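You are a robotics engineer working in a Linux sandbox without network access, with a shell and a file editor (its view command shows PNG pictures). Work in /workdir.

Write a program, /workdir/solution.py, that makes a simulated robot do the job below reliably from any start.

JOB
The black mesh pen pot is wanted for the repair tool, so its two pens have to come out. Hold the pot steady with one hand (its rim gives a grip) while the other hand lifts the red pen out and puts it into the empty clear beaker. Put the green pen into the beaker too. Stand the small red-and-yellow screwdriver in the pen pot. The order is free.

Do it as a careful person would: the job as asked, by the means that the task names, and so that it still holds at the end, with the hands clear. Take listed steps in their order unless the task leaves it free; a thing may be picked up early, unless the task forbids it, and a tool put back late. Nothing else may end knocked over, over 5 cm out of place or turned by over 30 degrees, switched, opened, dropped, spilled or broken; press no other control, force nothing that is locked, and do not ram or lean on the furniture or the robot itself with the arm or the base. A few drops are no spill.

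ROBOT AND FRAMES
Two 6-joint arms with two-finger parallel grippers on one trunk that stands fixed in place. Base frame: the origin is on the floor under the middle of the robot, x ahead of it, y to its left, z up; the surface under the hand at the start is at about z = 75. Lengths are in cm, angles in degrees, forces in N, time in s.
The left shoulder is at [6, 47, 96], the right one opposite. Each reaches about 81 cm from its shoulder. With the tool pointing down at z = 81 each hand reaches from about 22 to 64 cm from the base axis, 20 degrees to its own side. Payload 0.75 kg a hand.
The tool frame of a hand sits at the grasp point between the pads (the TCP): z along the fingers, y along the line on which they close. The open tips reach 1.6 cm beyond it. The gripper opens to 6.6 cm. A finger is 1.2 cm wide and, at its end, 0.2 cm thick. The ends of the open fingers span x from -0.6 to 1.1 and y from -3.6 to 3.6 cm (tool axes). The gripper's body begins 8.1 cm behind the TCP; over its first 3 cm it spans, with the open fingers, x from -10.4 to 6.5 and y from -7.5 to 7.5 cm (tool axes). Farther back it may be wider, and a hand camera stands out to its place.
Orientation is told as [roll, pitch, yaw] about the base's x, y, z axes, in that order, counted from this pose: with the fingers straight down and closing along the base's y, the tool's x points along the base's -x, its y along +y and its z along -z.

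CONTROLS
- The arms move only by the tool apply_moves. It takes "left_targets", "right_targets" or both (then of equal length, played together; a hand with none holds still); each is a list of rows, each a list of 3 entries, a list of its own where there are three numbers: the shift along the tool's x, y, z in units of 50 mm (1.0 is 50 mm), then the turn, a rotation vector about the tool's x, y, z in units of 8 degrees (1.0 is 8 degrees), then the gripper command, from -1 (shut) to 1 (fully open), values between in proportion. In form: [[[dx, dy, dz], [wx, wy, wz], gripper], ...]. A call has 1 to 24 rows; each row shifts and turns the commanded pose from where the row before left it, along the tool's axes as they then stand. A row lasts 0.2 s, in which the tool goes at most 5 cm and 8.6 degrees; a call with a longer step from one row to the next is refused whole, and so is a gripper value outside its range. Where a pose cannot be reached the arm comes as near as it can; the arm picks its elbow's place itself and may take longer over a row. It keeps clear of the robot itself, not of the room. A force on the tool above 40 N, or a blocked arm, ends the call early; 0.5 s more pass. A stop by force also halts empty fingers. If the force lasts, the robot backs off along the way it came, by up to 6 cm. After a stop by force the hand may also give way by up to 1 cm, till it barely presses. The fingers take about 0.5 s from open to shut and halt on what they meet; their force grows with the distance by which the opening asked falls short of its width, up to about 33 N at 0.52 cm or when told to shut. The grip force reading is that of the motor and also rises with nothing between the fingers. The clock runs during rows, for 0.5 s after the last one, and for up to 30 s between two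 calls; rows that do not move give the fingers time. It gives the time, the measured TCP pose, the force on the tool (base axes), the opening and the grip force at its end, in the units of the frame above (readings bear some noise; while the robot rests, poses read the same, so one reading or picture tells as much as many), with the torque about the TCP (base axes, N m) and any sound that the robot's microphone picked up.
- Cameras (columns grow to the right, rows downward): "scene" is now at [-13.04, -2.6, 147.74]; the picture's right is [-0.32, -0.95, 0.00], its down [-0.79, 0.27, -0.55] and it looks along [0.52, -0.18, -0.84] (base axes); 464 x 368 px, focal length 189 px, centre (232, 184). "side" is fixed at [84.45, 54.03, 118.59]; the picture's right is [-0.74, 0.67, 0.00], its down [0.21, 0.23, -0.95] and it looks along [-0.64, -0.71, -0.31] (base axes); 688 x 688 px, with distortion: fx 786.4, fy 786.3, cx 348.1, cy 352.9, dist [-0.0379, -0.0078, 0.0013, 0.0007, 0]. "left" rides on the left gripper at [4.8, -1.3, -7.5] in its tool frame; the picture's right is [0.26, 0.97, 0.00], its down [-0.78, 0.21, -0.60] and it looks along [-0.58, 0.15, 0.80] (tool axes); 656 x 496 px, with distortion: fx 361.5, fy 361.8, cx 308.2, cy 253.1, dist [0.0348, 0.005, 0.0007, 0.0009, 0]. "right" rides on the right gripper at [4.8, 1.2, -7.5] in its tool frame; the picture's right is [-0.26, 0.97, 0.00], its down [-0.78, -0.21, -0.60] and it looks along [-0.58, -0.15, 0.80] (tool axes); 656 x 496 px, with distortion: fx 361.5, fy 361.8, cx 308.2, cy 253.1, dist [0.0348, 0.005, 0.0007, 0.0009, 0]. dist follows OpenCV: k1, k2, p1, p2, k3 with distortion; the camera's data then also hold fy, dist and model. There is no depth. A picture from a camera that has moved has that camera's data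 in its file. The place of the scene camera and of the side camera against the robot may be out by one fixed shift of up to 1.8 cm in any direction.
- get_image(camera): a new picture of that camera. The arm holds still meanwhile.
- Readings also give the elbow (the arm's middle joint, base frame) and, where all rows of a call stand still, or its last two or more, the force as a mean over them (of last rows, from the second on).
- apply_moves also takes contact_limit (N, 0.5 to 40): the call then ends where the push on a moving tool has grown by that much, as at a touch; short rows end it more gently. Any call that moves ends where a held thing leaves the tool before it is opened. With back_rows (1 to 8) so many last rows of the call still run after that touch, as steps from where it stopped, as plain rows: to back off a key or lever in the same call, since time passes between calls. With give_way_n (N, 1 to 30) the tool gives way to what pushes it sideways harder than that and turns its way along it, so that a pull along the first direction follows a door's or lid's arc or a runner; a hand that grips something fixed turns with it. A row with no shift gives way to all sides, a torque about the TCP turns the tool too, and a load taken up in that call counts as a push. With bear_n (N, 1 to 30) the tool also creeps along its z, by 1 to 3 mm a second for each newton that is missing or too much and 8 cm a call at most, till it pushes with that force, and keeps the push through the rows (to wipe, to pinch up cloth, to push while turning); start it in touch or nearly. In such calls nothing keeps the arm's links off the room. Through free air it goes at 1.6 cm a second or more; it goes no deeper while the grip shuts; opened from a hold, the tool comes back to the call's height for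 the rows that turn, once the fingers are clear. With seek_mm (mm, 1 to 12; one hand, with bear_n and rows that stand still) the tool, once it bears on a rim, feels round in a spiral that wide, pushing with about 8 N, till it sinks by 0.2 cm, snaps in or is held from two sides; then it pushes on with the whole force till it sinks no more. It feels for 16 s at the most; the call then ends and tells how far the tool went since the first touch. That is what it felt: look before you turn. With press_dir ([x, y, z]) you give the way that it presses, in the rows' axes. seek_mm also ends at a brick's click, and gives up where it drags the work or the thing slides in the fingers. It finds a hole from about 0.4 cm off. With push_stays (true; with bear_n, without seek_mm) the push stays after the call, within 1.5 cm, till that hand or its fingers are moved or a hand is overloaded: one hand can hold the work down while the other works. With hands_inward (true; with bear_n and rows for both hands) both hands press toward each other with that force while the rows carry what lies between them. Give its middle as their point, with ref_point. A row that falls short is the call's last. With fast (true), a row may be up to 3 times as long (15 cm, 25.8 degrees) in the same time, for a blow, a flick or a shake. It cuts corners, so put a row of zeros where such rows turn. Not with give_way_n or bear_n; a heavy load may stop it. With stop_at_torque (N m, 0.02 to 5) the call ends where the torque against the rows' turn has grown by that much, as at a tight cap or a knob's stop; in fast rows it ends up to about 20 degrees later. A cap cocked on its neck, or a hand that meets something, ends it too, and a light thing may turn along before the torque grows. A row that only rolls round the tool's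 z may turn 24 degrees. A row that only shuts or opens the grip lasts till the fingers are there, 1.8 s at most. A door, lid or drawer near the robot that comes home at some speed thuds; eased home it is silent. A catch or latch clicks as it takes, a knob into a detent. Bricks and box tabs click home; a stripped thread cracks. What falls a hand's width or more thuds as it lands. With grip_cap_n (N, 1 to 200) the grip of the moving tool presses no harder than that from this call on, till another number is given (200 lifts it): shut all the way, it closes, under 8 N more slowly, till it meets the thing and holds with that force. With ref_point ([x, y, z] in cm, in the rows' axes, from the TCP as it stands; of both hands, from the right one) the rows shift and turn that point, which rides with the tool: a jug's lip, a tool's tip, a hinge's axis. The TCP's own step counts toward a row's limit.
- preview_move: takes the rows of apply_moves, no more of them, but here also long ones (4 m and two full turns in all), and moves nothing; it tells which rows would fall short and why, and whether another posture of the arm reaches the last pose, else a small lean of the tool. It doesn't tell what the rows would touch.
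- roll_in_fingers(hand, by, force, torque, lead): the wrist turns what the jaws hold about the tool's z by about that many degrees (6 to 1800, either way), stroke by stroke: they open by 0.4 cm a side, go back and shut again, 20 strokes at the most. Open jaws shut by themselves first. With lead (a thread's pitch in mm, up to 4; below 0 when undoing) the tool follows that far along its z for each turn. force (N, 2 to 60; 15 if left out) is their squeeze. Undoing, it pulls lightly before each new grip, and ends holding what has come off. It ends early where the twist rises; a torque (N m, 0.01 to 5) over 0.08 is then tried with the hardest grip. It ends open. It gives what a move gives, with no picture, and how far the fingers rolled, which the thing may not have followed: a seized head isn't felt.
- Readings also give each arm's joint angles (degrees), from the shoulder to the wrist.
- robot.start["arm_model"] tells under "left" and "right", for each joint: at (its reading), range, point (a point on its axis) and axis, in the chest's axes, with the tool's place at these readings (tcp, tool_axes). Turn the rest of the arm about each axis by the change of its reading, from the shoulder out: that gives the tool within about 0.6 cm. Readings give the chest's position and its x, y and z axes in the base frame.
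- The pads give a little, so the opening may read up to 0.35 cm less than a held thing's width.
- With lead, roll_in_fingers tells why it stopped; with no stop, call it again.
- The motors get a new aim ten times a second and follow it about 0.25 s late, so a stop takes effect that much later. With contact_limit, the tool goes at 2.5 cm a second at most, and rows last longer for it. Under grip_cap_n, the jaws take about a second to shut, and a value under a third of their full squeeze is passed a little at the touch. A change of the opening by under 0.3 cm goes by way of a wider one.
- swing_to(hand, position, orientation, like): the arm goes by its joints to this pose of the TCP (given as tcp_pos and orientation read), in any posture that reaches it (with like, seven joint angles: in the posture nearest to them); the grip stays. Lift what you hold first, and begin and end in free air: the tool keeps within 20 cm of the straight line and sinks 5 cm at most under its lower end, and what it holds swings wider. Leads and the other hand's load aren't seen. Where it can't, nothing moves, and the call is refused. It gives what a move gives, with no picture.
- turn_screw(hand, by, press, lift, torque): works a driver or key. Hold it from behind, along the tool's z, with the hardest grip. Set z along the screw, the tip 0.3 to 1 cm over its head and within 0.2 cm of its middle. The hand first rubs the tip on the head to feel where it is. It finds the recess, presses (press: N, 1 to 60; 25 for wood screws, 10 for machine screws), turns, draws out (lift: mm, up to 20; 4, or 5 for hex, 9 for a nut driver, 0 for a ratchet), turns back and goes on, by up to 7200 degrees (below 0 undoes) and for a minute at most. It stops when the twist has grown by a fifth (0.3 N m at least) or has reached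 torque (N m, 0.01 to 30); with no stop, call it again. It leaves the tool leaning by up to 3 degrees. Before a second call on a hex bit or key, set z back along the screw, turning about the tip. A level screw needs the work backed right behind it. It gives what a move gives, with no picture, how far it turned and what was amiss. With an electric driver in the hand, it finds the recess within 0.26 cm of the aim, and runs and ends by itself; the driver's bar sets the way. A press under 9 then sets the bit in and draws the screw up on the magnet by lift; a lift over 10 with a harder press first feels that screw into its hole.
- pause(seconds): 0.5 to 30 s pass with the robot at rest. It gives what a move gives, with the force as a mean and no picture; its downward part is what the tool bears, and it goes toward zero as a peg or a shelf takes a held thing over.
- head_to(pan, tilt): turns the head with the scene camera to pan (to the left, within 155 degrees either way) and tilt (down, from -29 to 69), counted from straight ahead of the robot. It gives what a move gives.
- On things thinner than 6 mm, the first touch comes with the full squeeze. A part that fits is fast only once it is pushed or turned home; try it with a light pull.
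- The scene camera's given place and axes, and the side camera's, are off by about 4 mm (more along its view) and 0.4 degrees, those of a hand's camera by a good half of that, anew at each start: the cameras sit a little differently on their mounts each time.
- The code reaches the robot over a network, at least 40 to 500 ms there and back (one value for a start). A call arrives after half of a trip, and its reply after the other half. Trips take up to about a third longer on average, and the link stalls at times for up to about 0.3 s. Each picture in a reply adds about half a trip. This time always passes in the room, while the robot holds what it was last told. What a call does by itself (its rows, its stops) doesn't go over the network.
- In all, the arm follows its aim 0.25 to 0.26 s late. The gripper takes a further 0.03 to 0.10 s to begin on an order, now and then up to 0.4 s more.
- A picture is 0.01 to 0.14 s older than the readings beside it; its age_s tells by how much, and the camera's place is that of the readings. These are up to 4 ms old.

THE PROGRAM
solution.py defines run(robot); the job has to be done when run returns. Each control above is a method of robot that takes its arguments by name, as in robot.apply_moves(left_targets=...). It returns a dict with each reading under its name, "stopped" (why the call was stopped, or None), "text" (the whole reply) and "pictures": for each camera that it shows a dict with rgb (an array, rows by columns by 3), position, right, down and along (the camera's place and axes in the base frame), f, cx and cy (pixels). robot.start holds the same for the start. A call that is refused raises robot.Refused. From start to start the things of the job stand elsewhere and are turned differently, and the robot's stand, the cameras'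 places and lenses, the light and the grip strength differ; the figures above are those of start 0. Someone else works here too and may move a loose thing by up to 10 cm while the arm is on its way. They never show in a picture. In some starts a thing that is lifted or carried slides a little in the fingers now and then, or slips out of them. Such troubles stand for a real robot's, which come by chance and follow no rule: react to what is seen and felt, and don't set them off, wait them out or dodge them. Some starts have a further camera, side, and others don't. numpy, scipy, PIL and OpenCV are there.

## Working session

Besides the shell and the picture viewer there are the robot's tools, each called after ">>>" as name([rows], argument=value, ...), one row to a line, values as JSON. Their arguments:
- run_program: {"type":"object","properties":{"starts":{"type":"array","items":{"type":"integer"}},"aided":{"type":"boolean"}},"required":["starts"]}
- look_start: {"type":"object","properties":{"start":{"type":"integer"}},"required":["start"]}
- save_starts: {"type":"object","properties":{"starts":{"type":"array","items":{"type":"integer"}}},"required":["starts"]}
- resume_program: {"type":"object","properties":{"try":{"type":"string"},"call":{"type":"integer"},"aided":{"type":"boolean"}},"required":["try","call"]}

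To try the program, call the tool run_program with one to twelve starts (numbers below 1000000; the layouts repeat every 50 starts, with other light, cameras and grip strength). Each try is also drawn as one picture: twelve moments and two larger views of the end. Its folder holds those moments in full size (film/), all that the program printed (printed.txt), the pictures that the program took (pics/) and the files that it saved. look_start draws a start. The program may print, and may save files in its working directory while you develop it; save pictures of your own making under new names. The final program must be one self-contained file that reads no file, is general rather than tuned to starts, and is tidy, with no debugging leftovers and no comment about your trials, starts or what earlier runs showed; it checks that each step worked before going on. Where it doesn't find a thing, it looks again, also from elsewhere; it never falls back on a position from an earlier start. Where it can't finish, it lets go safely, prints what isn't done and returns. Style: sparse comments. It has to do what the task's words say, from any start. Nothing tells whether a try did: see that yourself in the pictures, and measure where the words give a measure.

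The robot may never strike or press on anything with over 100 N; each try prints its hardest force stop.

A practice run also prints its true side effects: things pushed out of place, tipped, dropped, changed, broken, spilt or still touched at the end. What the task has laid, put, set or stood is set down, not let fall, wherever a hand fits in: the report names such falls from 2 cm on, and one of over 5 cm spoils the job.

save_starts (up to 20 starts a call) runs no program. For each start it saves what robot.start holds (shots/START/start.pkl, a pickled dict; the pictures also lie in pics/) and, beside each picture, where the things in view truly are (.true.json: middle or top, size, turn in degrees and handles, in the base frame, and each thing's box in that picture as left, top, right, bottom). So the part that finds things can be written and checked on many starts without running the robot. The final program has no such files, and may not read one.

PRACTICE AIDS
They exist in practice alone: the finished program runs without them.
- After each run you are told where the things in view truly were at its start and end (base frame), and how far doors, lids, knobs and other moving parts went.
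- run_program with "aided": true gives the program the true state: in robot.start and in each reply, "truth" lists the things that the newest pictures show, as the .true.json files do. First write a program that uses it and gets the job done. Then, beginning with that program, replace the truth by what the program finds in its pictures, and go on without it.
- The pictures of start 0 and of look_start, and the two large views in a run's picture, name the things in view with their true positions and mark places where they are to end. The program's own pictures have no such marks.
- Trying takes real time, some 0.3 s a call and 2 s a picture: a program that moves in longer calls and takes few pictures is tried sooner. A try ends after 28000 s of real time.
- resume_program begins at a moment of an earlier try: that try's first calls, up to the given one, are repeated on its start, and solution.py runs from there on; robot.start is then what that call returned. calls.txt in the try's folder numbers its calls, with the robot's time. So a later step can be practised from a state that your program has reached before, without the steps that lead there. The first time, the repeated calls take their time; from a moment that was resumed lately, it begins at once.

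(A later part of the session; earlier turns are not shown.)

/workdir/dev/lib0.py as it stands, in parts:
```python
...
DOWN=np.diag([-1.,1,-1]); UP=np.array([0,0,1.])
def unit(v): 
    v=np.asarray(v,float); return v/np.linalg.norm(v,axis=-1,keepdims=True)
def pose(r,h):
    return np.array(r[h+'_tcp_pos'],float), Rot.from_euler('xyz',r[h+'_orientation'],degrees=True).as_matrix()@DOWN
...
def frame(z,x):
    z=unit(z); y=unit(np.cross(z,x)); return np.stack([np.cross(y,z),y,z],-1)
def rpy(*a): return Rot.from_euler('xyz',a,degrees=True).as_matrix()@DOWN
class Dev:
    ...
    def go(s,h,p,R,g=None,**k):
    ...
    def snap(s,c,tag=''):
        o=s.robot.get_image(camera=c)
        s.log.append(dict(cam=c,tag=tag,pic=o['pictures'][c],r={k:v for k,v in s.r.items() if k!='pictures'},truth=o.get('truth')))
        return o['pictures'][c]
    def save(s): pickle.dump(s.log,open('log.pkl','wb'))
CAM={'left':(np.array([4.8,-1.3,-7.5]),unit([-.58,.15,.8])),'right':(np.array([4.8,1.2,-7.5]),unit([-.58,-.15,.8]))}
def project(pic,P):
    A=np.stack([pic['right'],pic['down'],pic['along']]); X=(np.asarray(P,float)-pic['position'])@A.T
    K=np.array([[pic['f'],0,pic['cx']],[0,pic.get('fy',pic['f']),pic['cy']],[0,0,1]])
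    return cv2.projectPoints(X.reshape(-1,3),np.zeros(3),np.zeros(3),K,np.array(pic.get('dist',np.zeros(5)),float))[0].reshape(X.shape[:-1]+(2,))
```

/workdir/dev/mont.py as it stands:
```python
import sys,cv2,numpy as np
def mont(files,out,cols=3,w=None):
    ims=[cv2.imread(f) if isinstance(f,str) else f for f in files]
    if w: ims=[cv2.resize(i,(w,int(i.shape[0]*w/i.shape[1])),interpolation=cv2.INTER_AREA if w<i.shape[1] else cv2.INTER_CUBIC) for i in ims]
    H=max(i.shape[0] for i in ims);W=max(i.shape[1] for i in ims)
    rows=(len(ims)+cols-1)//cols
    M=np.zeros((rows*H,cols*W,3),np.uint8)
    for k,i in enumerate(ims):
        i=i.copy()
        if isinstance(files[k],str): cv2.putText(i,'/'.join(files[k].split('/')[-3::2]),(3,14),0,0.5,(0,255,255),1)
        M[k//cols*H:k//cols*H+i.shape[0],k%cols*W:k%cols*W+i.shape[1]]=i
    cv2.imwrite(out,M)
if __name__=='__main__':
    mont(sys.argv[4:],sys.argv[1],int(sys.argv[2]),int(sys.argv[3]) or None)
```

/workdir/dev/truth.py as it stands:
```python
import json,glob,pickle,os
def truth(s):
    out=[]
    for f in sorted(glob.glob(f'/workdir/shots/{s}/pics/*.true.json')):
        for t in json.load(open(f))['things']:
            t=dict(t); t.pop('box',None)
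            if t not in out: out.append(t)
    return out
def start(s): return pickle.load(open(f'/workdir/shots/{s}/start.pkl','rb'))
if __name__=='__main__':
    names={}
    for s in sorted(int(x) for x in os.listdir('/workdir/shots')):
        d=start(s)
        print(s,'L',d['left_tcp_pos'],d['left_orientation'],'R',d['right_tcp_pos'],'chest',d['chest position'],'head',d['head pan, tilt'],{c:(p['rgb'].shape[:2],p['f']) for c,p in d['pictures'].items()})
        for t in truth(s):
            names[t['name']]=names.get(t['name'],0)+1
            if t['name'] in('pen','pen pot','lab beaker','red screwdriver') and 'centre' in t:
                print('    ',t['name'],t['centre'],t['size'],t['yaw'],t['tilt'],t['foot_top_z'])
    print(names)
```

>>> run_program(starts=[1], aided=true)

```text
start 1: the program ran to its end; ended at 51 s after 42 calls; force stops 0; side effects: none; picture: runs/004_start1/film.png
truly, at the start (base frame, cm): pen pot middle [29.0, 2.4, 79.9], turned 70.0 degrees; pen middle [30.1, 2.8, 81.4], turned 71.0 degrees; beaker top [33.0, 25.7, 75.4], turned 29.0 degrees; pen middle [28.3, 3.4, 81.4], turned 67.0 degrees; red screwdriver middle [53.1, -12.2, 75.7], turned -151.0 degrees; pen pot top [29.0, 2.4, 75.4], turned 70.0 degrees; lab beaker middle [32.8, 25.6, 79.7], turned 29.0 degrees; thumb stick middle [42.6, -2.0, 78.2], turned to -0.0 degrees (shut 0.0, open 20.0); ribbon cable middle [45.4, -4.3, 77.7], turned to 0.1 degrees (shut 0.0, open 50.0); worn battery pack middle [41.8, -4.4, 75.3], turned -34.0 degrees; ribbon loop middle [47.1, -5.3, 78.1], turned to -0.0 degrees (shut 0.0, open 50.0); flex contact pad middle [49.6, -7.7, 78.3], turned to 1.5 degrees (shut 0.0, open 50.0); thumb stick middle [48.7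, 1.1, 78.3], turned to -0.0 degrees (shut 0.0, open 20.0); pair of tweezers middle [43.2, -19.9, 75.5], turned -134.0 degrees; opened gamepad middle [46.6, -1.7, 76.6], turned -90.0 degrees; tweezer leg middle [42.8, -21.1, 75.5], turned to -0.0 degrees (shut 0.0, open 4.0)
truly, at the end (base frame, cm): pen pot middle [29.0, 2.4, 79.9], turned 70.0 degrees; pen middle [30.1, 2.8, 81.4], turned 71.0 degrees; beaker top [33.0, 25.7, 75.4], turned 29.0 degrees; pen middle [28.3, 3.4, 81.4], turned 67.0 degrees; red screwdriver middle [52.8, -12.6, 75.7], turned -149.0 degrees; pen pot top [29.0, 2.4, 75.4], turned 70.0 degrees; lab beaker middle [32.8, 25.6, 79.7], turned 29.0 degrees; iron's power key middle [42.8, 41.6, 77.2], slid to -0.0 (shut 0.0, open 0.2); green circuit board middle [49.2, 36.0, 75.6], turned -90.0 degrees; cordless soldering iron middle [42.8, 41.7, 76.2], turned -90.0 degrees; soldering tray middle [46.5, 41.0, 75.7], turned -90.0 degrees; tweezer leg middle [42.8, -21.1, 75.5], turned to -0.0 degrees (shut 0.0, open 4.0); pair of tweezers middle [43.2, -19.9, 75.5], turned -134.0 degrees; inner frame middle [49.3, -19.3, 75.7], turned -123.0 degrees; thumb stick middle [42.5, -1.4, 78.2], turned to 0.0 degrees (shut 0.0, open 20.0); thumb stick middle [48.8, 1.2, 78.3], turned to 0.0 degrees (shut 0.0, open 20.0)
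truly, parts that move: thumb stick turns from 0 (shut) to 20 (open) degrees: -0 at the start, -0 to -0 on the way, -0 at the end; ribbon cable turns from 0 (shut) to 50 (open) degrees: 0.1 at the start, 0.1 to 0.1 on the way, 0.1 at the end; ribbon loop turns from 0 (shut) to 50 (open) degrees: -0 at the start, -0 to -0 on the way, -0 at the end; flex contact pad turns from 0 (shut) to 50 (open) degrees: 1.5 at the start, 1.5 to 4.1 on the way, 1.8 at the end; thumb stick turns from 0 (shut) to 20 (open) degrees: -0 at the start, -0 to -0 on the way, -0 at the end; tweezer leg turns from 0 (shut) to 4 (open) degrees: -0 at the start, -0 to -0 on the way, -0 at the end; swivel cap turns from 0 (shut) to 360 (open) degrees: -0 at the start, -1.7 to -0 on the way, -1.7 at the end; thumb stick turns from 0 (shut) to 20 (open) degrees: -0 at the start, -0 to -0 on the way, -0 at the end
23.1, 0.0, 74.3, -8.8, 84.7, 107.1] []
right [ 39.5 -14.8  97. ] err [-0.15  0.13  0.62] [ 0.8 -0.1  0.1] [47.9, 23.2, 0.0, 74.3, -8.9, 84.6, 107.3] []
right [ 39.5 -14.8  97. ] err [ 0.09 -0.11  0.48] [-1.1  2.9 21.5] [47.4, 23.3, 0.0, 74.4, -8.8, 84.5, 175.2] ['right hand out of reach, approached as far as the arm can: row 11 (row 11: joint 6 at its end (1 is at the shoulder); short by 0.2 cm and 8.0 degrees)']
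right [ 39.5 -14.8  97. ] err [ 0.11 -0.12  0.48] [-1.   3.1 21.3] [47.3, 23.3, 0.0, 74.3, -8.7, 84.5, 175.2] []
right [ 36. -25. 100.] err [ 4.29 -0.37 -0.67] [-1.6  4.7 20.9] [32.1, 13.2, 0.0, 85.7, 0.3, 86.1, 11.1] []
right [ 36. -25. 100.] err [ 4.29 -0.38 -0.64] [-1.6  4.7 20.9] [32.1, 13.1, 0.0, 85.7, 0.3, 86.2, 11.1] []
right [ 36. -25. 100.] err [ 4.25 -0.51 -0.6 ] [-1.6  4.9 21.1] [32.0, 13.1, 0.0, 85.7, 0.3, 86.4, 10.8] []
right [ 36. -25. 100.] err [ 4.25 -0.5  -0.57] [-1.6  4.8 21.1] [32.0, 13.0, 0.0, 85.7, 0.3, 86.4, 10.8] []
right [ 36. -25. 100.] err [ 4.28 -0.53 -0.52] [-1.7  4.8 21.1] [32.0, 13.0, 0.0, 85.7, 0.2, 86.4, 10.8] []
right [ 36. -25. 100.] err [ 4.25 -0.49 -0.49] [-1.5  4.8 21.1] [32.0, 12.9, 0.0, 85.7, 0.3, 86.4, 10.7] []
right [ 46.1 -16.1  87.2] err [-0.21  2.11  0.59] [-0.7  2.8 21.3] [36.5, 21.8, 0.0, 102.8, 19.5, 25.4, -28.9] []
right [ 49.1 -14.4  82.3] err [-1.59  2.59 -0.11] [-1.2  3.6 21.3] [37.4, 32.3, 0.0, 97.0, 21.5, 21.5, -30.4] []
right [ 51.1 -13.3  79. ] err [-2.3   3.14 -0.28] [-1.3  3.6 21.2] [38.1, 39.4, 0.0, 91.5, 22.1, 19.8, -30.6] []
right [ 30. -30. 100.] err [ 6.27 -2.44 -0.08] [-1.5  4.9 21.5] [25.7, 0.1, 0.0, 101.8, -0.1, 83.3, 4.2] []
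left [25.3 16.2 99.6] err [ 0.13  0.01 -0.4 ] [0.9 0.1 0.1] [54.2, -18.1, 0.0, 131.1, 13.6, 29.1, -20.6] []
left [26.9 12.7 95. ] err [-0.1   0.41  0.15] [ 0.2 -0.5  0. ] [55.7, -7.9, 0.0, 130.3, 17.4, 18.8, -24.1] []
left [28.  10.3 91.9] err [-0.11  0.36  0.11] [ 0.1 -0.3  0.1] [56.4, 0.3, 0.0, 128.1, 23.7, 13.0, -29.9] []
left [28.8  8.6 89.6] err [-0.1   0.31  0.11] [ 0.1 -0.3 -0. ] [56.9, 6.5, 0.0, 125.5, 31.0, 9.6, -37.1] []
left [ 29.   12.4 104.8] err [-0.09  0.08 -1.31] [ 1.3  0.4 -0.3] [52.8, -11.0, 0.0, 115.4, 12.3, 38.3, -19.7] []
left [ 32.8  25.6 104.5] err [-0.28  0.16  0.11] [-0.2 -0.3 -0.6] [38.7, -3.9, 0.0, 97.2, -0.1, 86.4, 8.1] []
left [32.8 25.6 96.5] err [ 0.1  -0.12  0.58] [-0.5 -0.8 -0.5] [38.7, -0.7, 0.0, 108.3, -0.1, 71.7, 8.2] []
left [32.8 25.6 90.5] err [ 0.22 -0.2   0.64] [-0.5 -0.8 -0.5] [38.7, 3.9, 0.0, 114.8, -0.1, 60.4, 8.2] []
```

```bash
cd /workdir && ls runs/004_start1/pics/*.png | tr '\n' ' '; python3 dev/mont.py dev/m1.png 3 0 $(ls runs/004_start1/pics/*_left.png | tail -7 | head -7) $(ls runs/004_start1/pics/*_right.png | tail -3|head -2); python3 dev/mont.py dev/m2.png 3 0 $(ls runs/004_start1/pics/*_side.png | tail -5) $(ls runs/004_start1/pics/*_right.png | tail -4|head -1)
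```

```text
runs/004_start1/pics/000_left.png runs/004_start1/pics/000_right.png runs/004_start1/pics/000_scene.png runs/004_start1/pics/000_side.png runs/004_start1/pics/002_side.png runs/004_start1/pics/004_side.png runs/004_start1/pics/007_side.png runs/004_start1/pics/009_side.png runs/004_start1/pics/013_right.png runs/004_start1/pics/015_right.png runs/004_start1/pics/017_right.png runs/004_start1/pics/020_right.png runs/004_start1/pics/022_right.png runs/004_start1/pics/024_right.png runs/004_start1/pics/027_right.png runs/004_start1/pics/029_right.png runs/004_start1/pics/033_left.png runs/004_start1/pics/036_left.png runs/004_start1/pics/038_left.png runs/004_start1/pics/040_left.png runs/004_start1/pics/041_side.png runs/004_start1/pics/045_left.png runs/004_start1/pics/047_left.png runs/004_start1/pics/050_left.png 
```

View /workdir/dev/m1.png

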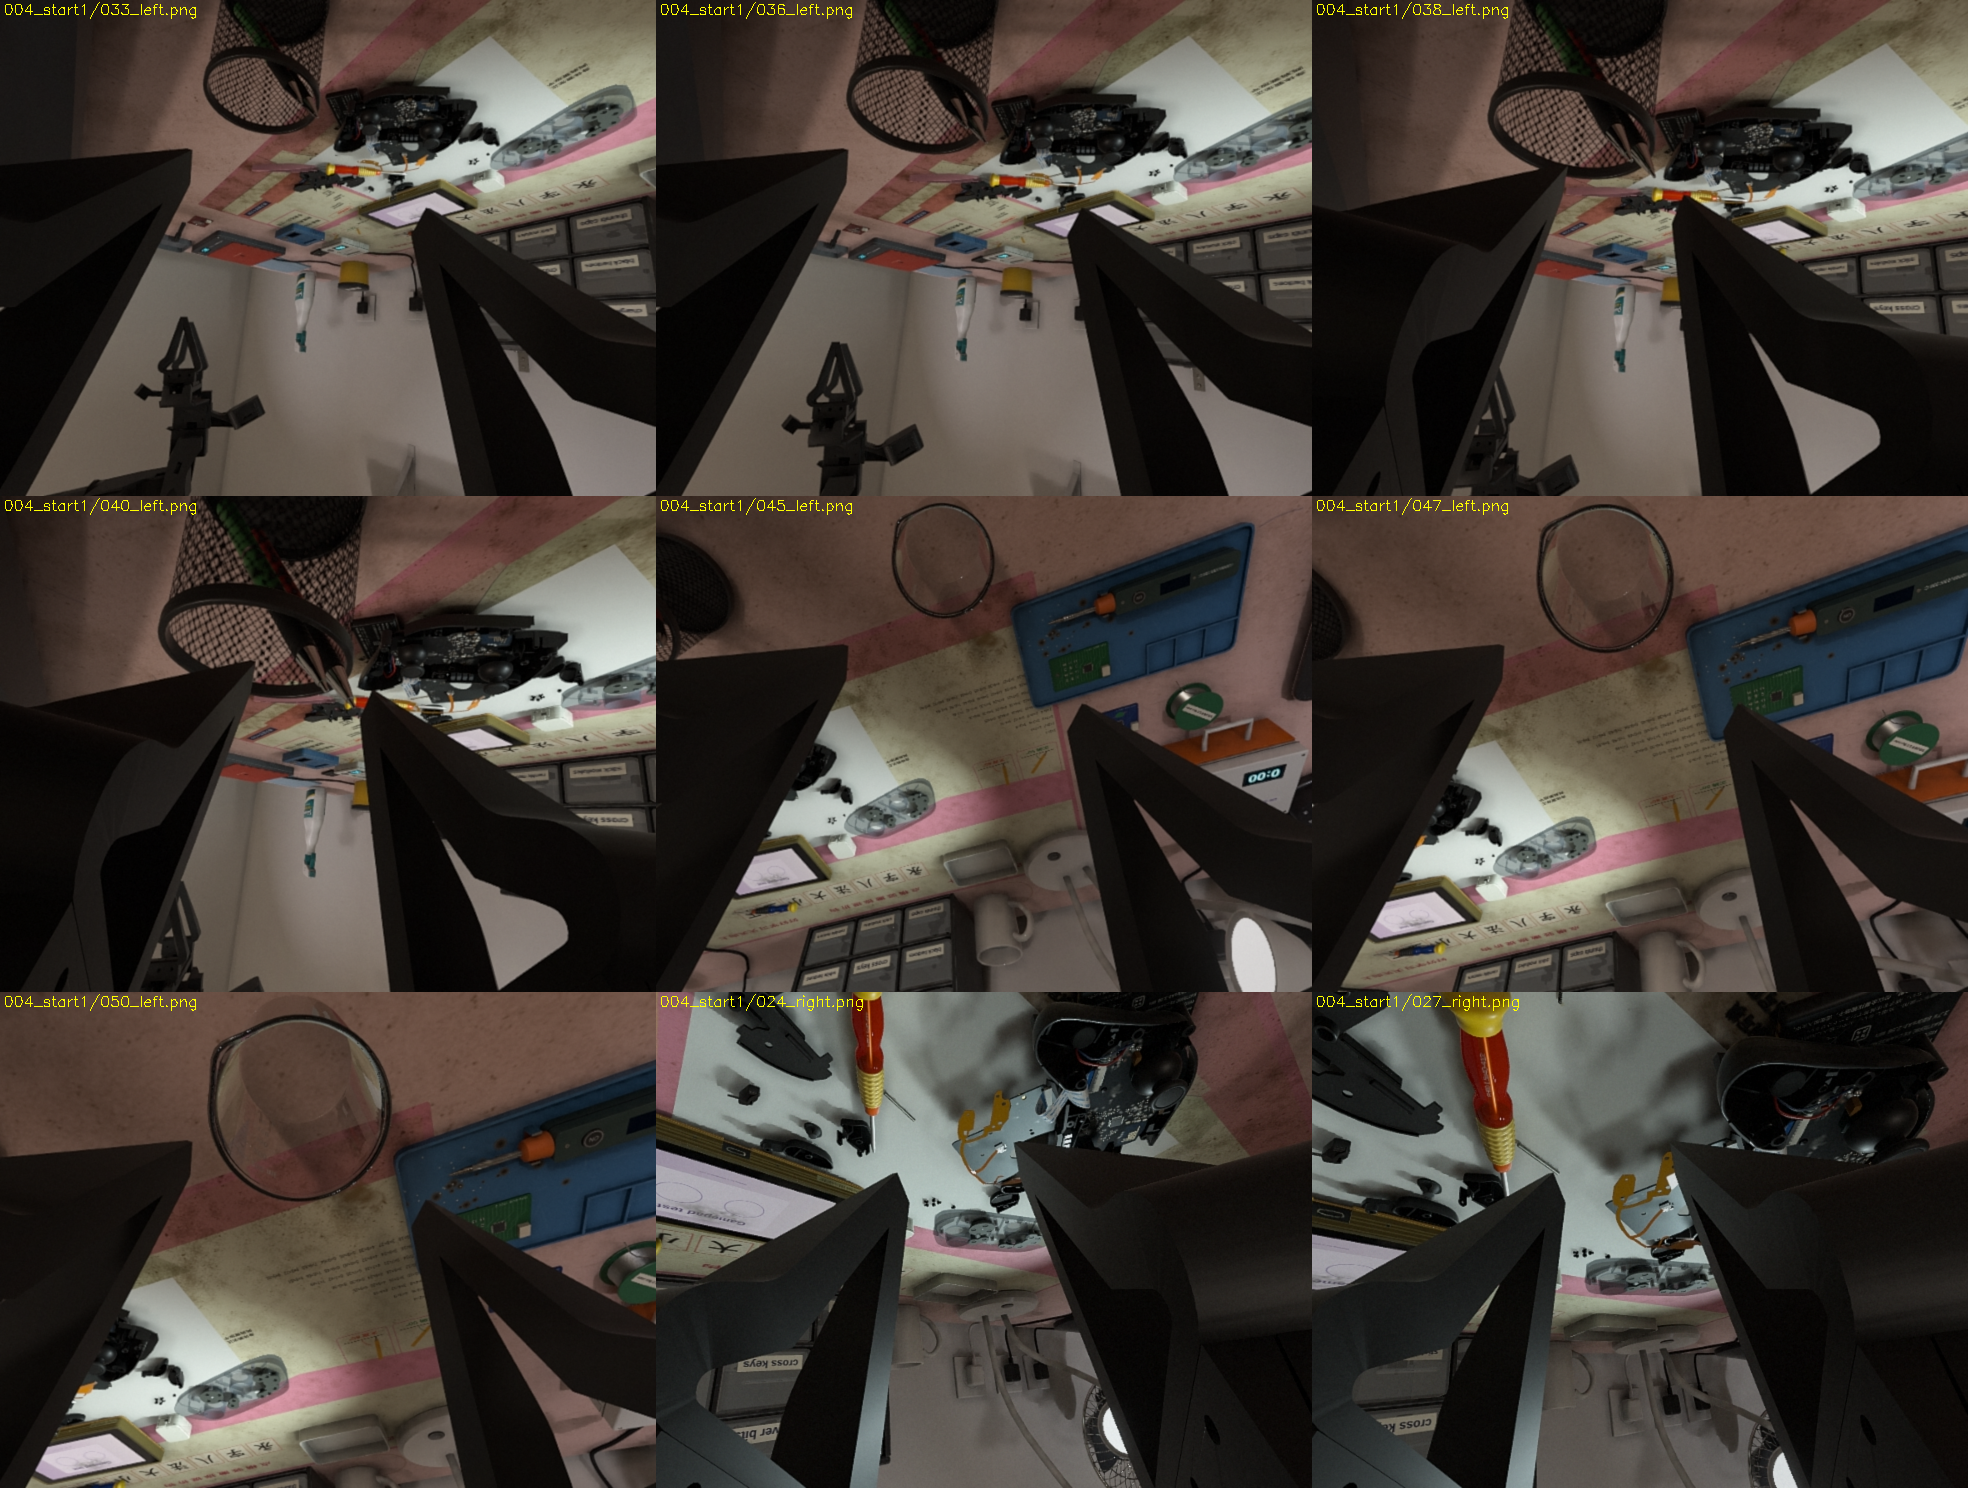

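View /workdir/dev/m2.png

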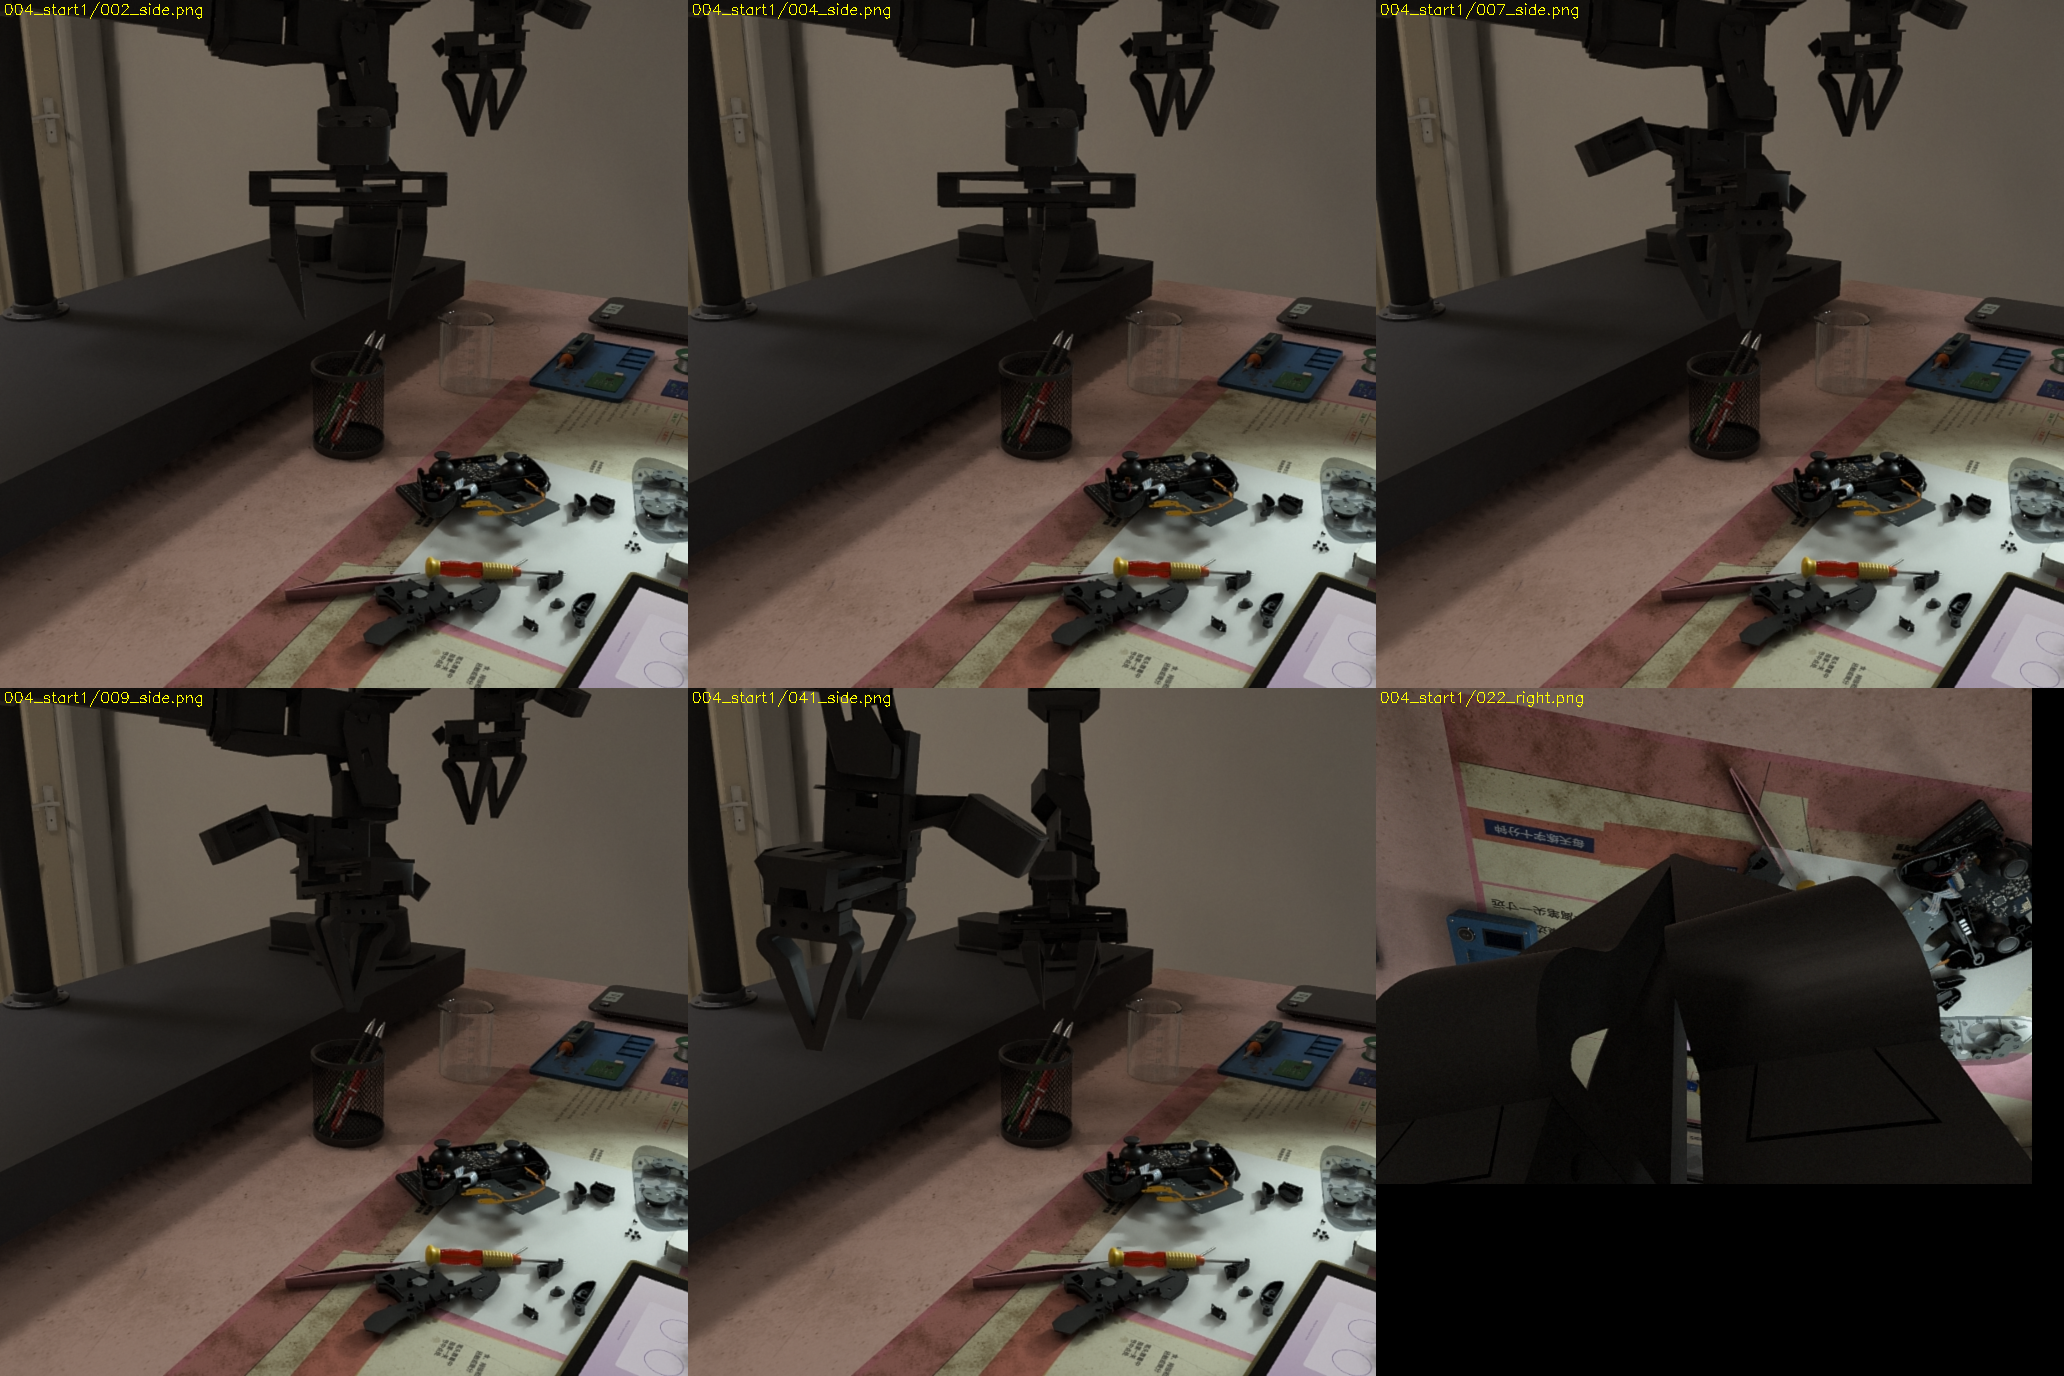

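```bash
cd /workdir && cat > solution.py <<'E'
import sys; sys.path.insert(0,'/workdir/dev')
from lib0 import *
def run(robot):
    d=Dev(robot)
    sc=robot.start['pictures']['side']
    d.go('left',[45,50,110],DOWN,1)
    v=unit(sc['along']-0.28*sc['down']); c=sc['position']+v*45
    zz=unit(-UP+v*v[2]); p=c+zz*2
    for x in (v,-np.cross(zz,v),-v):
        R=frame(zz,x)
        d.go('right',p,R,1); d.snap('side','geo')
        d.go('right',p,R,-1); d.snap('side','geo')
    d.save()
E
```

```text
(no output)
```

>>> run_program(starts=[1], aided=true)

```text
start 1: the program ran to its end; ended at 20 s after 13 calls; force stops 0; side effects: none; picture: runs/005_start1/film.png
truly, at the start (base frame, cm): pen pot middle [29.0, 2.4, 79.9], turned 70.0 degrees; pen middle [30.1, 2.8, 81.4], turned 71.0 degrees; beaker top [33.0, 25.7, 75.4], turned 29.0 degrees; pen middle [28.3, 3.4, 81.4], turned 67.0 degrees; red screwdriver middle [53.1, -12.2, 75.7], turned -151.0 degrees; pen pot top [29.0, 2.4, 75.4], turned 70.0 degrees; lab beaker middle [32.8, 25.6, 79.7], turned 29.0 degrees; thumb stick middle [42.6, -2.0, 78.2], turned to -0.0 degrees (shut 0.0, open 20.0); ribbon cable middle [45.4, -4.3, 77.7], turned to 0.1 degrees (shut 0.0, open 50.0); worn battery pack middle [41.8, -4.4, 75.3], turned -34.0 degrees; ribbon loop middle [47.1, -5.3, 78.1], turned to -0.0 degrees (shut 0.0, open 50.0); flex contact pad middle [49.6, -7.7, 78.3], turned to 1.5 degrees (shut 0.0, open 50.0); thumb stick middle [48.7, 1.1, 78.3], turned to -0.0 degrees (shut 0.0, open 20.0); pair of tweezers middle [43.2, -19.9, 75.5], turned -134.0 degrees; opened gamepad middle [46.6, -1.7, 76.6], turned -90.0 degrees; tweezer leg middle [42.8, -21.1, 75.5], turned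 to -0.0 degrees (shut 0.0, open 4.0)
truly, at the end (base frame, cm): pen pot middle [29.0, 2.4, 79.9], turned 70.0 degrees; pen middle [30.1, 2.8, 81.4], turned 71.0 degrees; beaker top [33.0, 25.7, 75.4], turned 29.0 degrees; pen middle [28.3, 3.4, 81.4], turned 67.0 degrees; red screwdriver middle [53.1, -12.2, 75.7], turned -151.0 degrees; pen pot top [29.0, 2.4, 75.4], turned 70.0 degrees; iron's power key middle [42.8, 41.6, 77.2], slid to -0.0 (shut 0.0, open 0.2); cordless soldering iron middle [42.8, 41.7, 76.2], turned -90.0 degrees; kitchen scale tare button middle [42.4, 61.5, 76.9], slid to -0.0 (shut 0.0, open 0.2); inner frame middle [49.3, -19.3, 75.7], turned -123.0 degrees; tweezer leg middle [42.8, -21.1, 75.5], turned to -0.0 degrees (shut 0.0, open 4.0); pair of tweezers middle [43.2, -19.9, 75.5], turned -134.0 degrees; soldering tray middle [46.5, 41.0, 75.7], turned -90.0 degrees; cure key middle [67.0, 47.8, 81.6], slid to -0.0 (shut 0.0, open 0.2); swivel cap middle [47.9, -15.1, 75.8], turned to -0.0 degrees (shut 0.0, open 360.0); solder reel middle [57.9, 47.2, 76.2], turned -130.0 degrees
truly, parts that move: thumb stick turns from 0 (shut) to 20 (open) degrees: -0 at the start, -0 to -0 on the way, -0 at the end; ribbon cable turns from 0 (shut) to 50 (open) degrees: 0.1 at the start, 0.1 to 0.1 on the way, 0.1 at the end; ribbon loop turns from 0 (shut) to 50 (open) degrees: -0 at the start, -0 to -0 on the way, -0 at the end; flex contact pad turns from 0 (shut) to 50 (open) degrees: 1.5 at the start, 1.5 to 1.5 on the way, 1.5 at the end; thumb stick turns from 0 (shut) to 20 (open) degrees: -0 at the start, -0 to -0 on the way, -0 at the end; tweezer leg turns from 0 (shut) to 4 (open) degrees: -0 at the start, -0 to -0 on the way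, -0 at the end; iron's power key slides from 0 (shut) to 2 (open) mm: -0 at the start, -0 to -0 on the way, -0 at the end; kitchen scale tare button slides from 0 (shut) to 2 (open) mm: -0 at the start, -0 to -0 on the way, -0 at the end
left [ 45.  50. 110.] err [-0.31 -0.03  0.01] [-0.7 -0.1  0.1] [-4.7, 6.3, 0.0, 74.5, 0.7, 99.2, -4.5] []
right [ 46.7 -26.5 110. ] err [-0.12 -0.11  0.15] [0.6 0.  0.5] [28.1, 21.0, 0.0, 53.1, -3.3, 105.4, 85.3] []
right [ 46.7 -26.5 110. ] err [-0.02 -0.16  0.14] [0.7 0.1 0.1] [28.0, 21.2, 0.0, 52.8, -3.3, 105.4, 85.5] []
right [ 46.7 -26.5 110. ] err [-0.03 -0.16  0.19] [ 0.7  0.1 -0.1] [28.0, 21.3, 0.0, 52.6, -3.3, 105.6, -4.3] []
right [ 46.7 -26.5 110. ] err [-0.09 -0.17  0.12] [ 0.6  0.3 -0.1] [28.0, 21.3, 0.0, 52.7, -3.3, 105.8, -4.3] []
right [ 46.7 -26.5 110. ] err [ 0.05 -0.13  0.11] [ 0.8  0.  -0.3] [28.0, 21.3, 0.0, 52.7, -3.3, 105.4, -94.0] []
right [ 46.7 -26.5 110. ] err [ 0.08 -0.12  0.07] [ 0.8  0.  -0.1] [28.0, 21.3, 0.0, 52.7, -3.3, 105.4, -94.3] []
```

```bash
cd /workdir && cat > dev/geo.py <<'E'
import sys; sys.path.insert(0,'/workdir/dev')
from lib0 import *
L=pickle.load(open('runs/005_start1/log.pkl','rb'))
out=[]
for i,ax in ((0,1),(3,0)):
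    e=L[i]; p,R=pose(e['r'],'right'); S=30
    a,z=np.meshgrid(np.arange(-13,10,1/S),np.arange(-9.5,4,1/S))
    P=p+a[...,None]*R[:,ax]+z[...,None]*R[:,2]
    uv=project(e['pic'],P).astype(np.float32)
    im=cv2.remap(e['pic']['rgb'][...,::-1],uv[...,0],uv[...,1],cv2.INTER_CUBIC)
    im=(255*(im/255.)**0.55).astype(np.uint8)
    for k in range(-13,10):
        x=int((k+13)*S); im[::4,x]=(0,255,0) if k else (0,0,255); cv2.putText(im,str(k),(x-6,im.shape[0]-4),0,0.35,(0,255,255))
    for k in range(-9,4):
        y=int((k+9.5)*S); im[y,::4]=(0,255,0) if k else (0,0,255); cv2.putText(im,str(k),(0,y),0,0.35,(0,255,255))
    out.append(im)
top=np.hstack(out)
raw=np.hstack([(255*(L[i]['pic']['rgb'][:300,:,::-1]/255.)**.55).astype(np.uint8) for i in (4,2)])
cv2.imwrite('dev/m1.png',np.vstack([top[:,:raw.shape[1]],raw]))
E
python3 dev/geo.py
```

```text
(no output)
```

View /workdir/dev/m1.png

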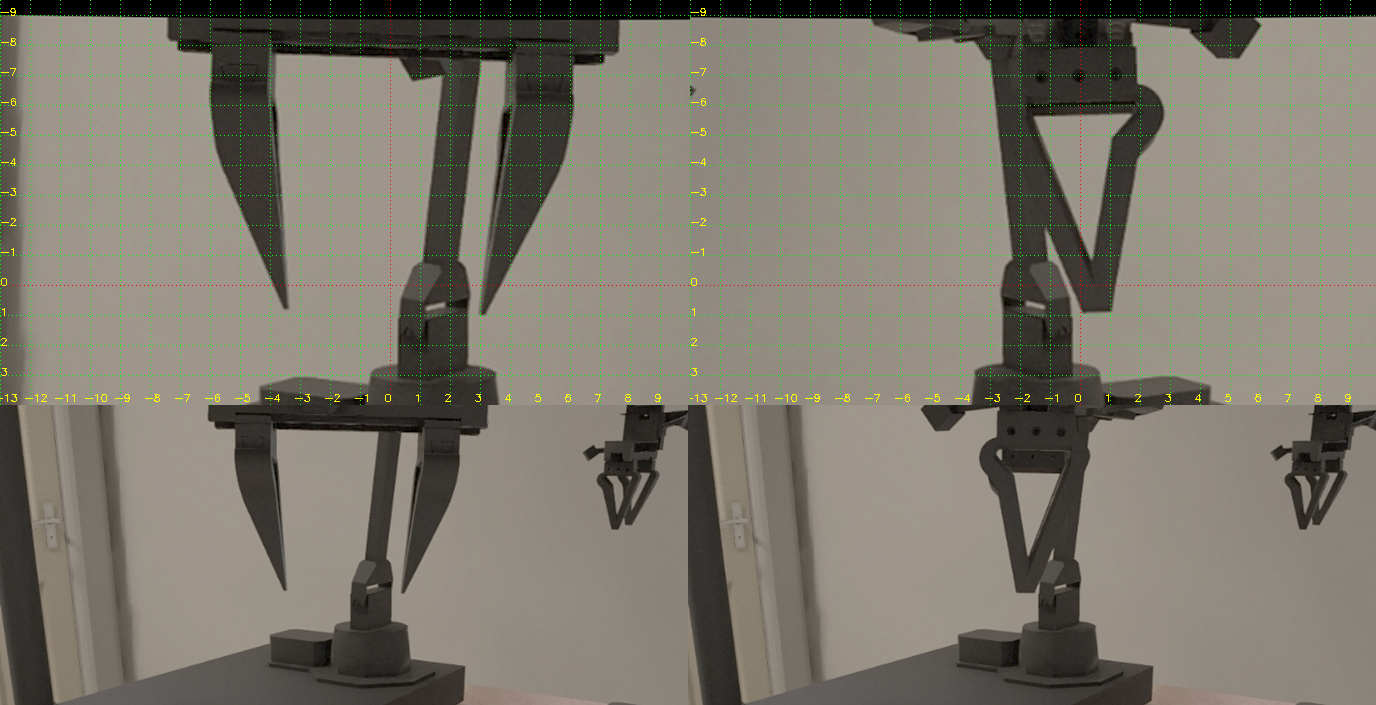

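```bash
cd /workdir && cat > dev/mapb.py <<'E'
import sys; sys.path.insert(0,'/workdir/dev')
from lib0 import *
from truth import truth,start
from scipy.optimize import least_squares
from scipy.sparse import lil_matrix
S=12; X0,X1,Y0,Y1=16,80,-45,45
GX,GY=np.meshgrid(np.arange(X0,X1,1/S),np.arange(Y0,Y1,1/S))
def proj(pic,P,C=None,A=None):
    if C is None: C=pic['position'];A=np.stack([pic['right'],pic['down'],pic['along']])
    X=(P-C)@A.T; z=np.maximum(X[...,2],1e-3); x=np.clip(X[...,0]/z,-1.5,1.5);y=np.clip(X[...,1]/z,-1.5,1.5)
    k1,k2,p1,p2,_=pic.get('dist',np.zeros(5)); r=x*x+y*y; g=1+k1*r+k2*r*r
    return np.stack([pic['cx']-.5+pic['f']*(x*g+2*p1*x*y+p2*(r+2*x*x)),pic['cy']-.5+pic.get('fy',pic['f'])*(y*g+p1*(r+2*y*y)+2*p2*x*y)],-1)
def offset(s):
    c=[t for t in truth(s%50) if t['name']=='red screwdriver'][0]['centre']; return np.array([c[0]-53.1,c[1]+12.2,0])
sift=cv2.SIFT_create(2500,contrastThreshold=0.015)
def feats(pic,off):
    uv=proj(pic,np.stack([GX,GY,GX*0+75],-1)+off).astype(np.float32)
    g=cv2.cvtColor(pic['rgb'],cv2.COLOR_RGB2GRAY)
    im=cv2.remap(g,uv[...,0],uv[...,1],cv2.INTER_LINEAR)
    m=cv2.erode((im>32).astype(np.uint8),np.ones((7,7)))
    f=im.astype(np.float32)+8; n=np.clip(128+200*np.log(f/cv2.GaussianBlur(f,(0,0),15)),0,255).astype(np.uint8)
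    k,d=sift.detectAndCompute(n,m)
    if not k: return None
    xy=np.array([p.pt for p in k])/S+[X0,Y0]
    return xy,d,proj(pic,np.c_[xy,np.full(len(xy),75)]+off)
def match(a,b):
    D=(a[1]**2).sum(1)[:,None]+(b[1]**2).sum(1)[None]-2*a[1]@b[1].T
    D[np.abs(a[0][:,None,0]-b[0][None,:,0])+np.abs(a[0][:,None,1]-b[0][None,:,1])>10]=1e9
    j=D.argmin(1); s=np.partition(D,1,1); i=np.where(s[:,0]<0.55*s[:,1])[0]; j=j[i]
    if len(i)<15: return [],[]
    H,ok=cv2.findHomography(a[0][i],b[0][j],cv2.RANSAC,0.12)
    if H is None or ok.sum()<15: return [],[]
    ok=ok.ravel()>0; return i[ok],j[ok]
if __name__=='__main__':
    V=[]
    for s in range(24):
        d=start(s)
        for c in ('side','left','right'):
            V.append((s,c,d['pictures'][c],offset(s),feats(d['pictures'][c],offset(s))))
    par={}
    def find(a):
        while par.setdefault(a,a)!=a: a=par[a]
        return a
    rng=np.random.default_rng(0)
    for a in range(len(V)):
        for b in rng.choice(len(V),14,replace=False):
            if a!=b:
                for i,j in zip(*match(V[a][4],V[b][4])): par[find((a,i))]=find((b,j))
    tr={}
    for k in list(par): tr.setdefault(find(k),[]).append(k)
    tr=[t for t in tr.values() if len(t)>=3 and len({a for a,_ in t})==len(t)]
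    print(len(tr))
    ob=np.array([(n,a,i) for n,t in enumerate(tr) for a,i in t])
    uv=np.array([V[a][4][2][i] for n,a,i in ob]); P0=np.array([np.mean([V[a][4][0][i] for a,i in t],0) for t in tr])
    nv=len(V); idx=[np.where(ob[:,1]==a)[0] for a in range(nv)]
    sig=np.array([[1,1,1,.005,.005,.005] if v[1]=='side' else [2,2,2,.1,.1,.1] for v in V])
    def res(x):
        c=x[:nv*6].reshape(nv,6); P=np.c_[x[nv*6:].reshape(-1,2),np.full(len(tr),75)]; r=np.zeros((len(ob),2))
        for a,v in enumerate(V):
            pic=v[2];A=np.stack([pic['right'],pic['down'],pic['along']])@Rot.from_rotvec(c[a,3:]).as_matrix().T
            r[idx[a]]=proj(pic,P[ob[idx[a],0]]+v[3],pic['position']+c[a,:3],A)-uv[idx[a]]
        return np.r_[r.ravel()*2,(c/sig).ravel()]
    import scipy.sparse as sp, scipy.sparse.linalg as sl
    x=np.r_[np.zeros(nv*6),P0.ravel()]; no=len(ob)*2
    for it in range(25):
        r=res(x); rr=[];cc=[];vv=[]
        for k in range(8):
            dx=np.zeros_like(x)
            if k<6: dx[k:nv*6:6]=1e-5; col=np.repeat(ob[:,1]*6+k,2)
            else: dx[nv*6+k-6::2]=1e-5; col=np.repeat(nv*6+ob[:,0]*2+k-6,2)
            rr.append(np.arange(no));cc.append(col);vv.append((res(x+dx)-r)[:no]/1e-5)
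        rr.append(no+np.arange(nv*6));cc.append(np.arange(nv*6));vv.append(1/sig.ravel())
        J=sp.csr_matrix((np.concatenate(vv),(np.concatenate(rr),np.concatenate(cc))))
        w=np.ones(len(r)); 
        if it>2: w[:no]=1/(1+(r[:no]/2)**2)
        JW=J.T@sp.diags(w); x-=sl.spsolve((JW@J).tocsc(),JW@r)
    print('med px',np.median(abs(r[:no]))/2)
    c=x[:nv*6].reshape(nv,6)
    np.set_printoptions(precision=2,suppress=True)
    for cam in('side','left','right'):
        E=[]
        for a,v in enumerate(V):
            if v[1]==cam and len(idx[a])>40:
                e=np.r_[c[a,:3],np.degrees(c[a,3:])]
                if cam!='side':
                    p,R=pose(start(v[0]),cam); l=p-v[2]['position']; e[:3]+=Rot.from_rotvec(c[a,3:]).apply(l)-l
                    if v[0]<12: print(cam,v[0],len(idx[a]),e)
                E.append(e)
        print(cam,'mean',np.mean(E,0),'sd',np.std(E,0))
    P=x[nv*6:].reshape(-1,2); e=np.hypot(*r[:no].reshape(-1,2).T)/2
    good=[n for n in range(len(tr)) if np.median(e[ob[:,0]==n])<0.6]
    pickle.dump((P[good],np.array([np.mean([V[a][4][1][i] for a,i in tr[n]],0) for n in good])),open('dev/map.pkl','wb'))
    print(len(good),np.histogram(P[good,0],[15,25,35,45,55,65,80])[0])
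E
time python3 dev/mapb.py
```

```text
2014
med px 0.13078326043059008
side mean [ 0.08  0.03 -0.6  -0.    0.03  0.  ] sd [0.71 0.94 0.2  0.14 0.14 0.16]
left 0 86 [-0.15  0.14  0.15 -0.73  2.24  0.82]
left 1 170 [-0.07  0.03  0.1   3.14 -1.72 -1.75]
left 2 99 [-0.35  0.04 -0.16 -0.86  1.39  1.18]
left 3 121 [-0.46 -0.38  0.37 -0.37 -2.02 -2.89]
left 4 254 [-0.5  -0.15  0.38 -2.74  1.87  1.48]
left 5 301 [ 0.03  0.06  0.14  1.92 -1.25 -1.3 ]
left 6 68 [-0.01 -0.69 -0.17  1.44 -3.84 -0.49]
left 7 77 [ 0.4   0.98 -0.19  0.86  2.53  2.3 ]
left 8 192 [-0.66 -0.11  0.1  -1.66  2.51  4.02]
left 9 142 [ 0.18  0.19 -0.12  1.98 -1.43  0.91]
left 10 82 [-0.27  0.46  0.64 -0.87  2.2  -1.11]
left 11 212 [-0.26 -0.78 -0.33 -3.78  0.37  0.72]
left mean [-0.16 -0.    0.1   0.15  0.24  0.1 ] sd [0.3  0.47 0.28 1.9  2.09 1.91]
right 0 295 [-0.07 -0.42  0.09 -1.21  1.94  1.72]
right 1 209 [ 0.47 -0.51  0.31 -2.5  -0.71  1.79]
right 2 182 [-0.4  -1.05  0.45 -0.78  4.08 -2.35]
right 3 334 [-0.24  0.14  0.07  0.63  0.69 -3.32]
right 4 430 [-0.3  -0.16  0.49 -0.94 -0.06  3.69]
right 5 293 [-0.32  0.36  0.23  2.93  0.26 -2.11]
right 6 290 [-0.49 -0.01  0.36 -1.16 -2.73 -0.84]
right 7 236 [ 0.25 -0.16  0.15 -2.29 -1.24 -2.8 ]
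right 8 275 [-0.56  0.1   0.1  -0.19  0.13  0.41]
right 9 162 [-0.51  0.39  0.31  0.92 -1.78  1.6 ]
right 10 324 [ 0.28  0.37 -0.11 -1.11 -2.02  0.6 ]
right 11 215 [-0.7   0.14 -0.15  3.03  1.21 -1.04]
right mean [-0.19 -0.13  0.23 -0.27  0.01  0.07] sd [0.29 0.38 0.18 1.81 1.51 2.34]
1897 [ 12  89 744 352 439 258]
real	0m50.930s
user	1m13.537s
sys	0m2.230s
```

```bash
cd /workdir && cat > dev/pnp.py <<'E'
import sys; sys.path.insert(0,'/workdir/dev')
from mapb import *
MAP=pickle.load(open('/workdir/dev/map.pkl','rb'))
def pnp(pic,off):
    f=feats(pic,off)
    if f is None: return None
    i,j=match(f,MAP)
    if len(i)<20: return None
    P=np.c_[MAP[0][j],np.full(len(j),75)]+off; A=np.stack([pic['right'],pic['down'],pic['along']])
    o=least_squares(lambda c:(proj(pic,P,pic['position']+c[:3],A@Rot.from_rotvec(c[3:]).as_matrix().T)-f[2][i]).ravel(),np.zeros(6),loss='soft_l1',f_scale=.5)
    return o.x,len(i)
if __name__=='__main__':
    np.set_printoptions(precision=2,suppress=True,linewidth=200)
    run=sys.argv[1]; s=int(run.split('start')[-1])
    for e in pickle.load(open(run+'/log.pkl','rb')):
        h=e['cam']
        if h not in('left','right'): continue
        o=pnp(e['pic'],offset(s))
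        if o is None: continue
        c,n=o; p,R=pose(e['r'],h); l=p-e['pic']['position']; dp=c[:3]+Rot.from_rotvec(c[3:]).apply(l)-l
        print(h,n,p.round(0),np.round(e['r'][h+'_orientation']),'dp',dp,'rot world',np.degrees(c[3:]).round(1),'tool',np.degrees(R.T@c[3:]).round(1))
E
cat > solution.py <<'E'
import sys; sys.path.insert(0,'/workdir/dev')
from lib0 import *
def run(robot):
    d=Dev(robot); T=robot.start['truth']
    import builtins,lib0; lib0.print=lambda *a: builtins.print(*a) if a[-1] else None
    get=lambda n:[t for t in T if t['name']==n and 'centre' in t][0]
    d.go('right',[35,-38,108],DOWN,1)
    for p,o in (([34,24,108],(0,0,0)),([34,24,100],(0,0,0)),([34,24,108],(0,0,0)),([34,24,105],(0,0,-30)),([48,24,105],(0,0,-80)),([48,34,105],(0,0,-80)),([50,4,105],(0,0,70)),([50,15,102],(0,30,0)),([45,20,98],(-30,30,0)),([35,10,98],(-40,20,0)),([35,0,98],(0,-30,-60)),([35,-12,98],(0,-35,-50)),([34,24,108],(0,0,0))):
        d.go('left',p,rpy(*o),1); d.snap('left','cal')
    pot=np.array(get('pen pot')['centre']); pot[2]=84.8
    for a,k in (([0,-.2,-1],22),([0,-.2,-1],15),([.2,-.5,-1],14),([-.3,-.3,-1],14)):
        R=frame(a,[-1,0,0])@frame(CAM['left'][1],[1,0,0]).T
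        d.go('left',pot-unit(a)*k-R@CAM['left'][0],R,1); d.snap('left','pot')
    d.save()
E
```

```text
(no output)
```

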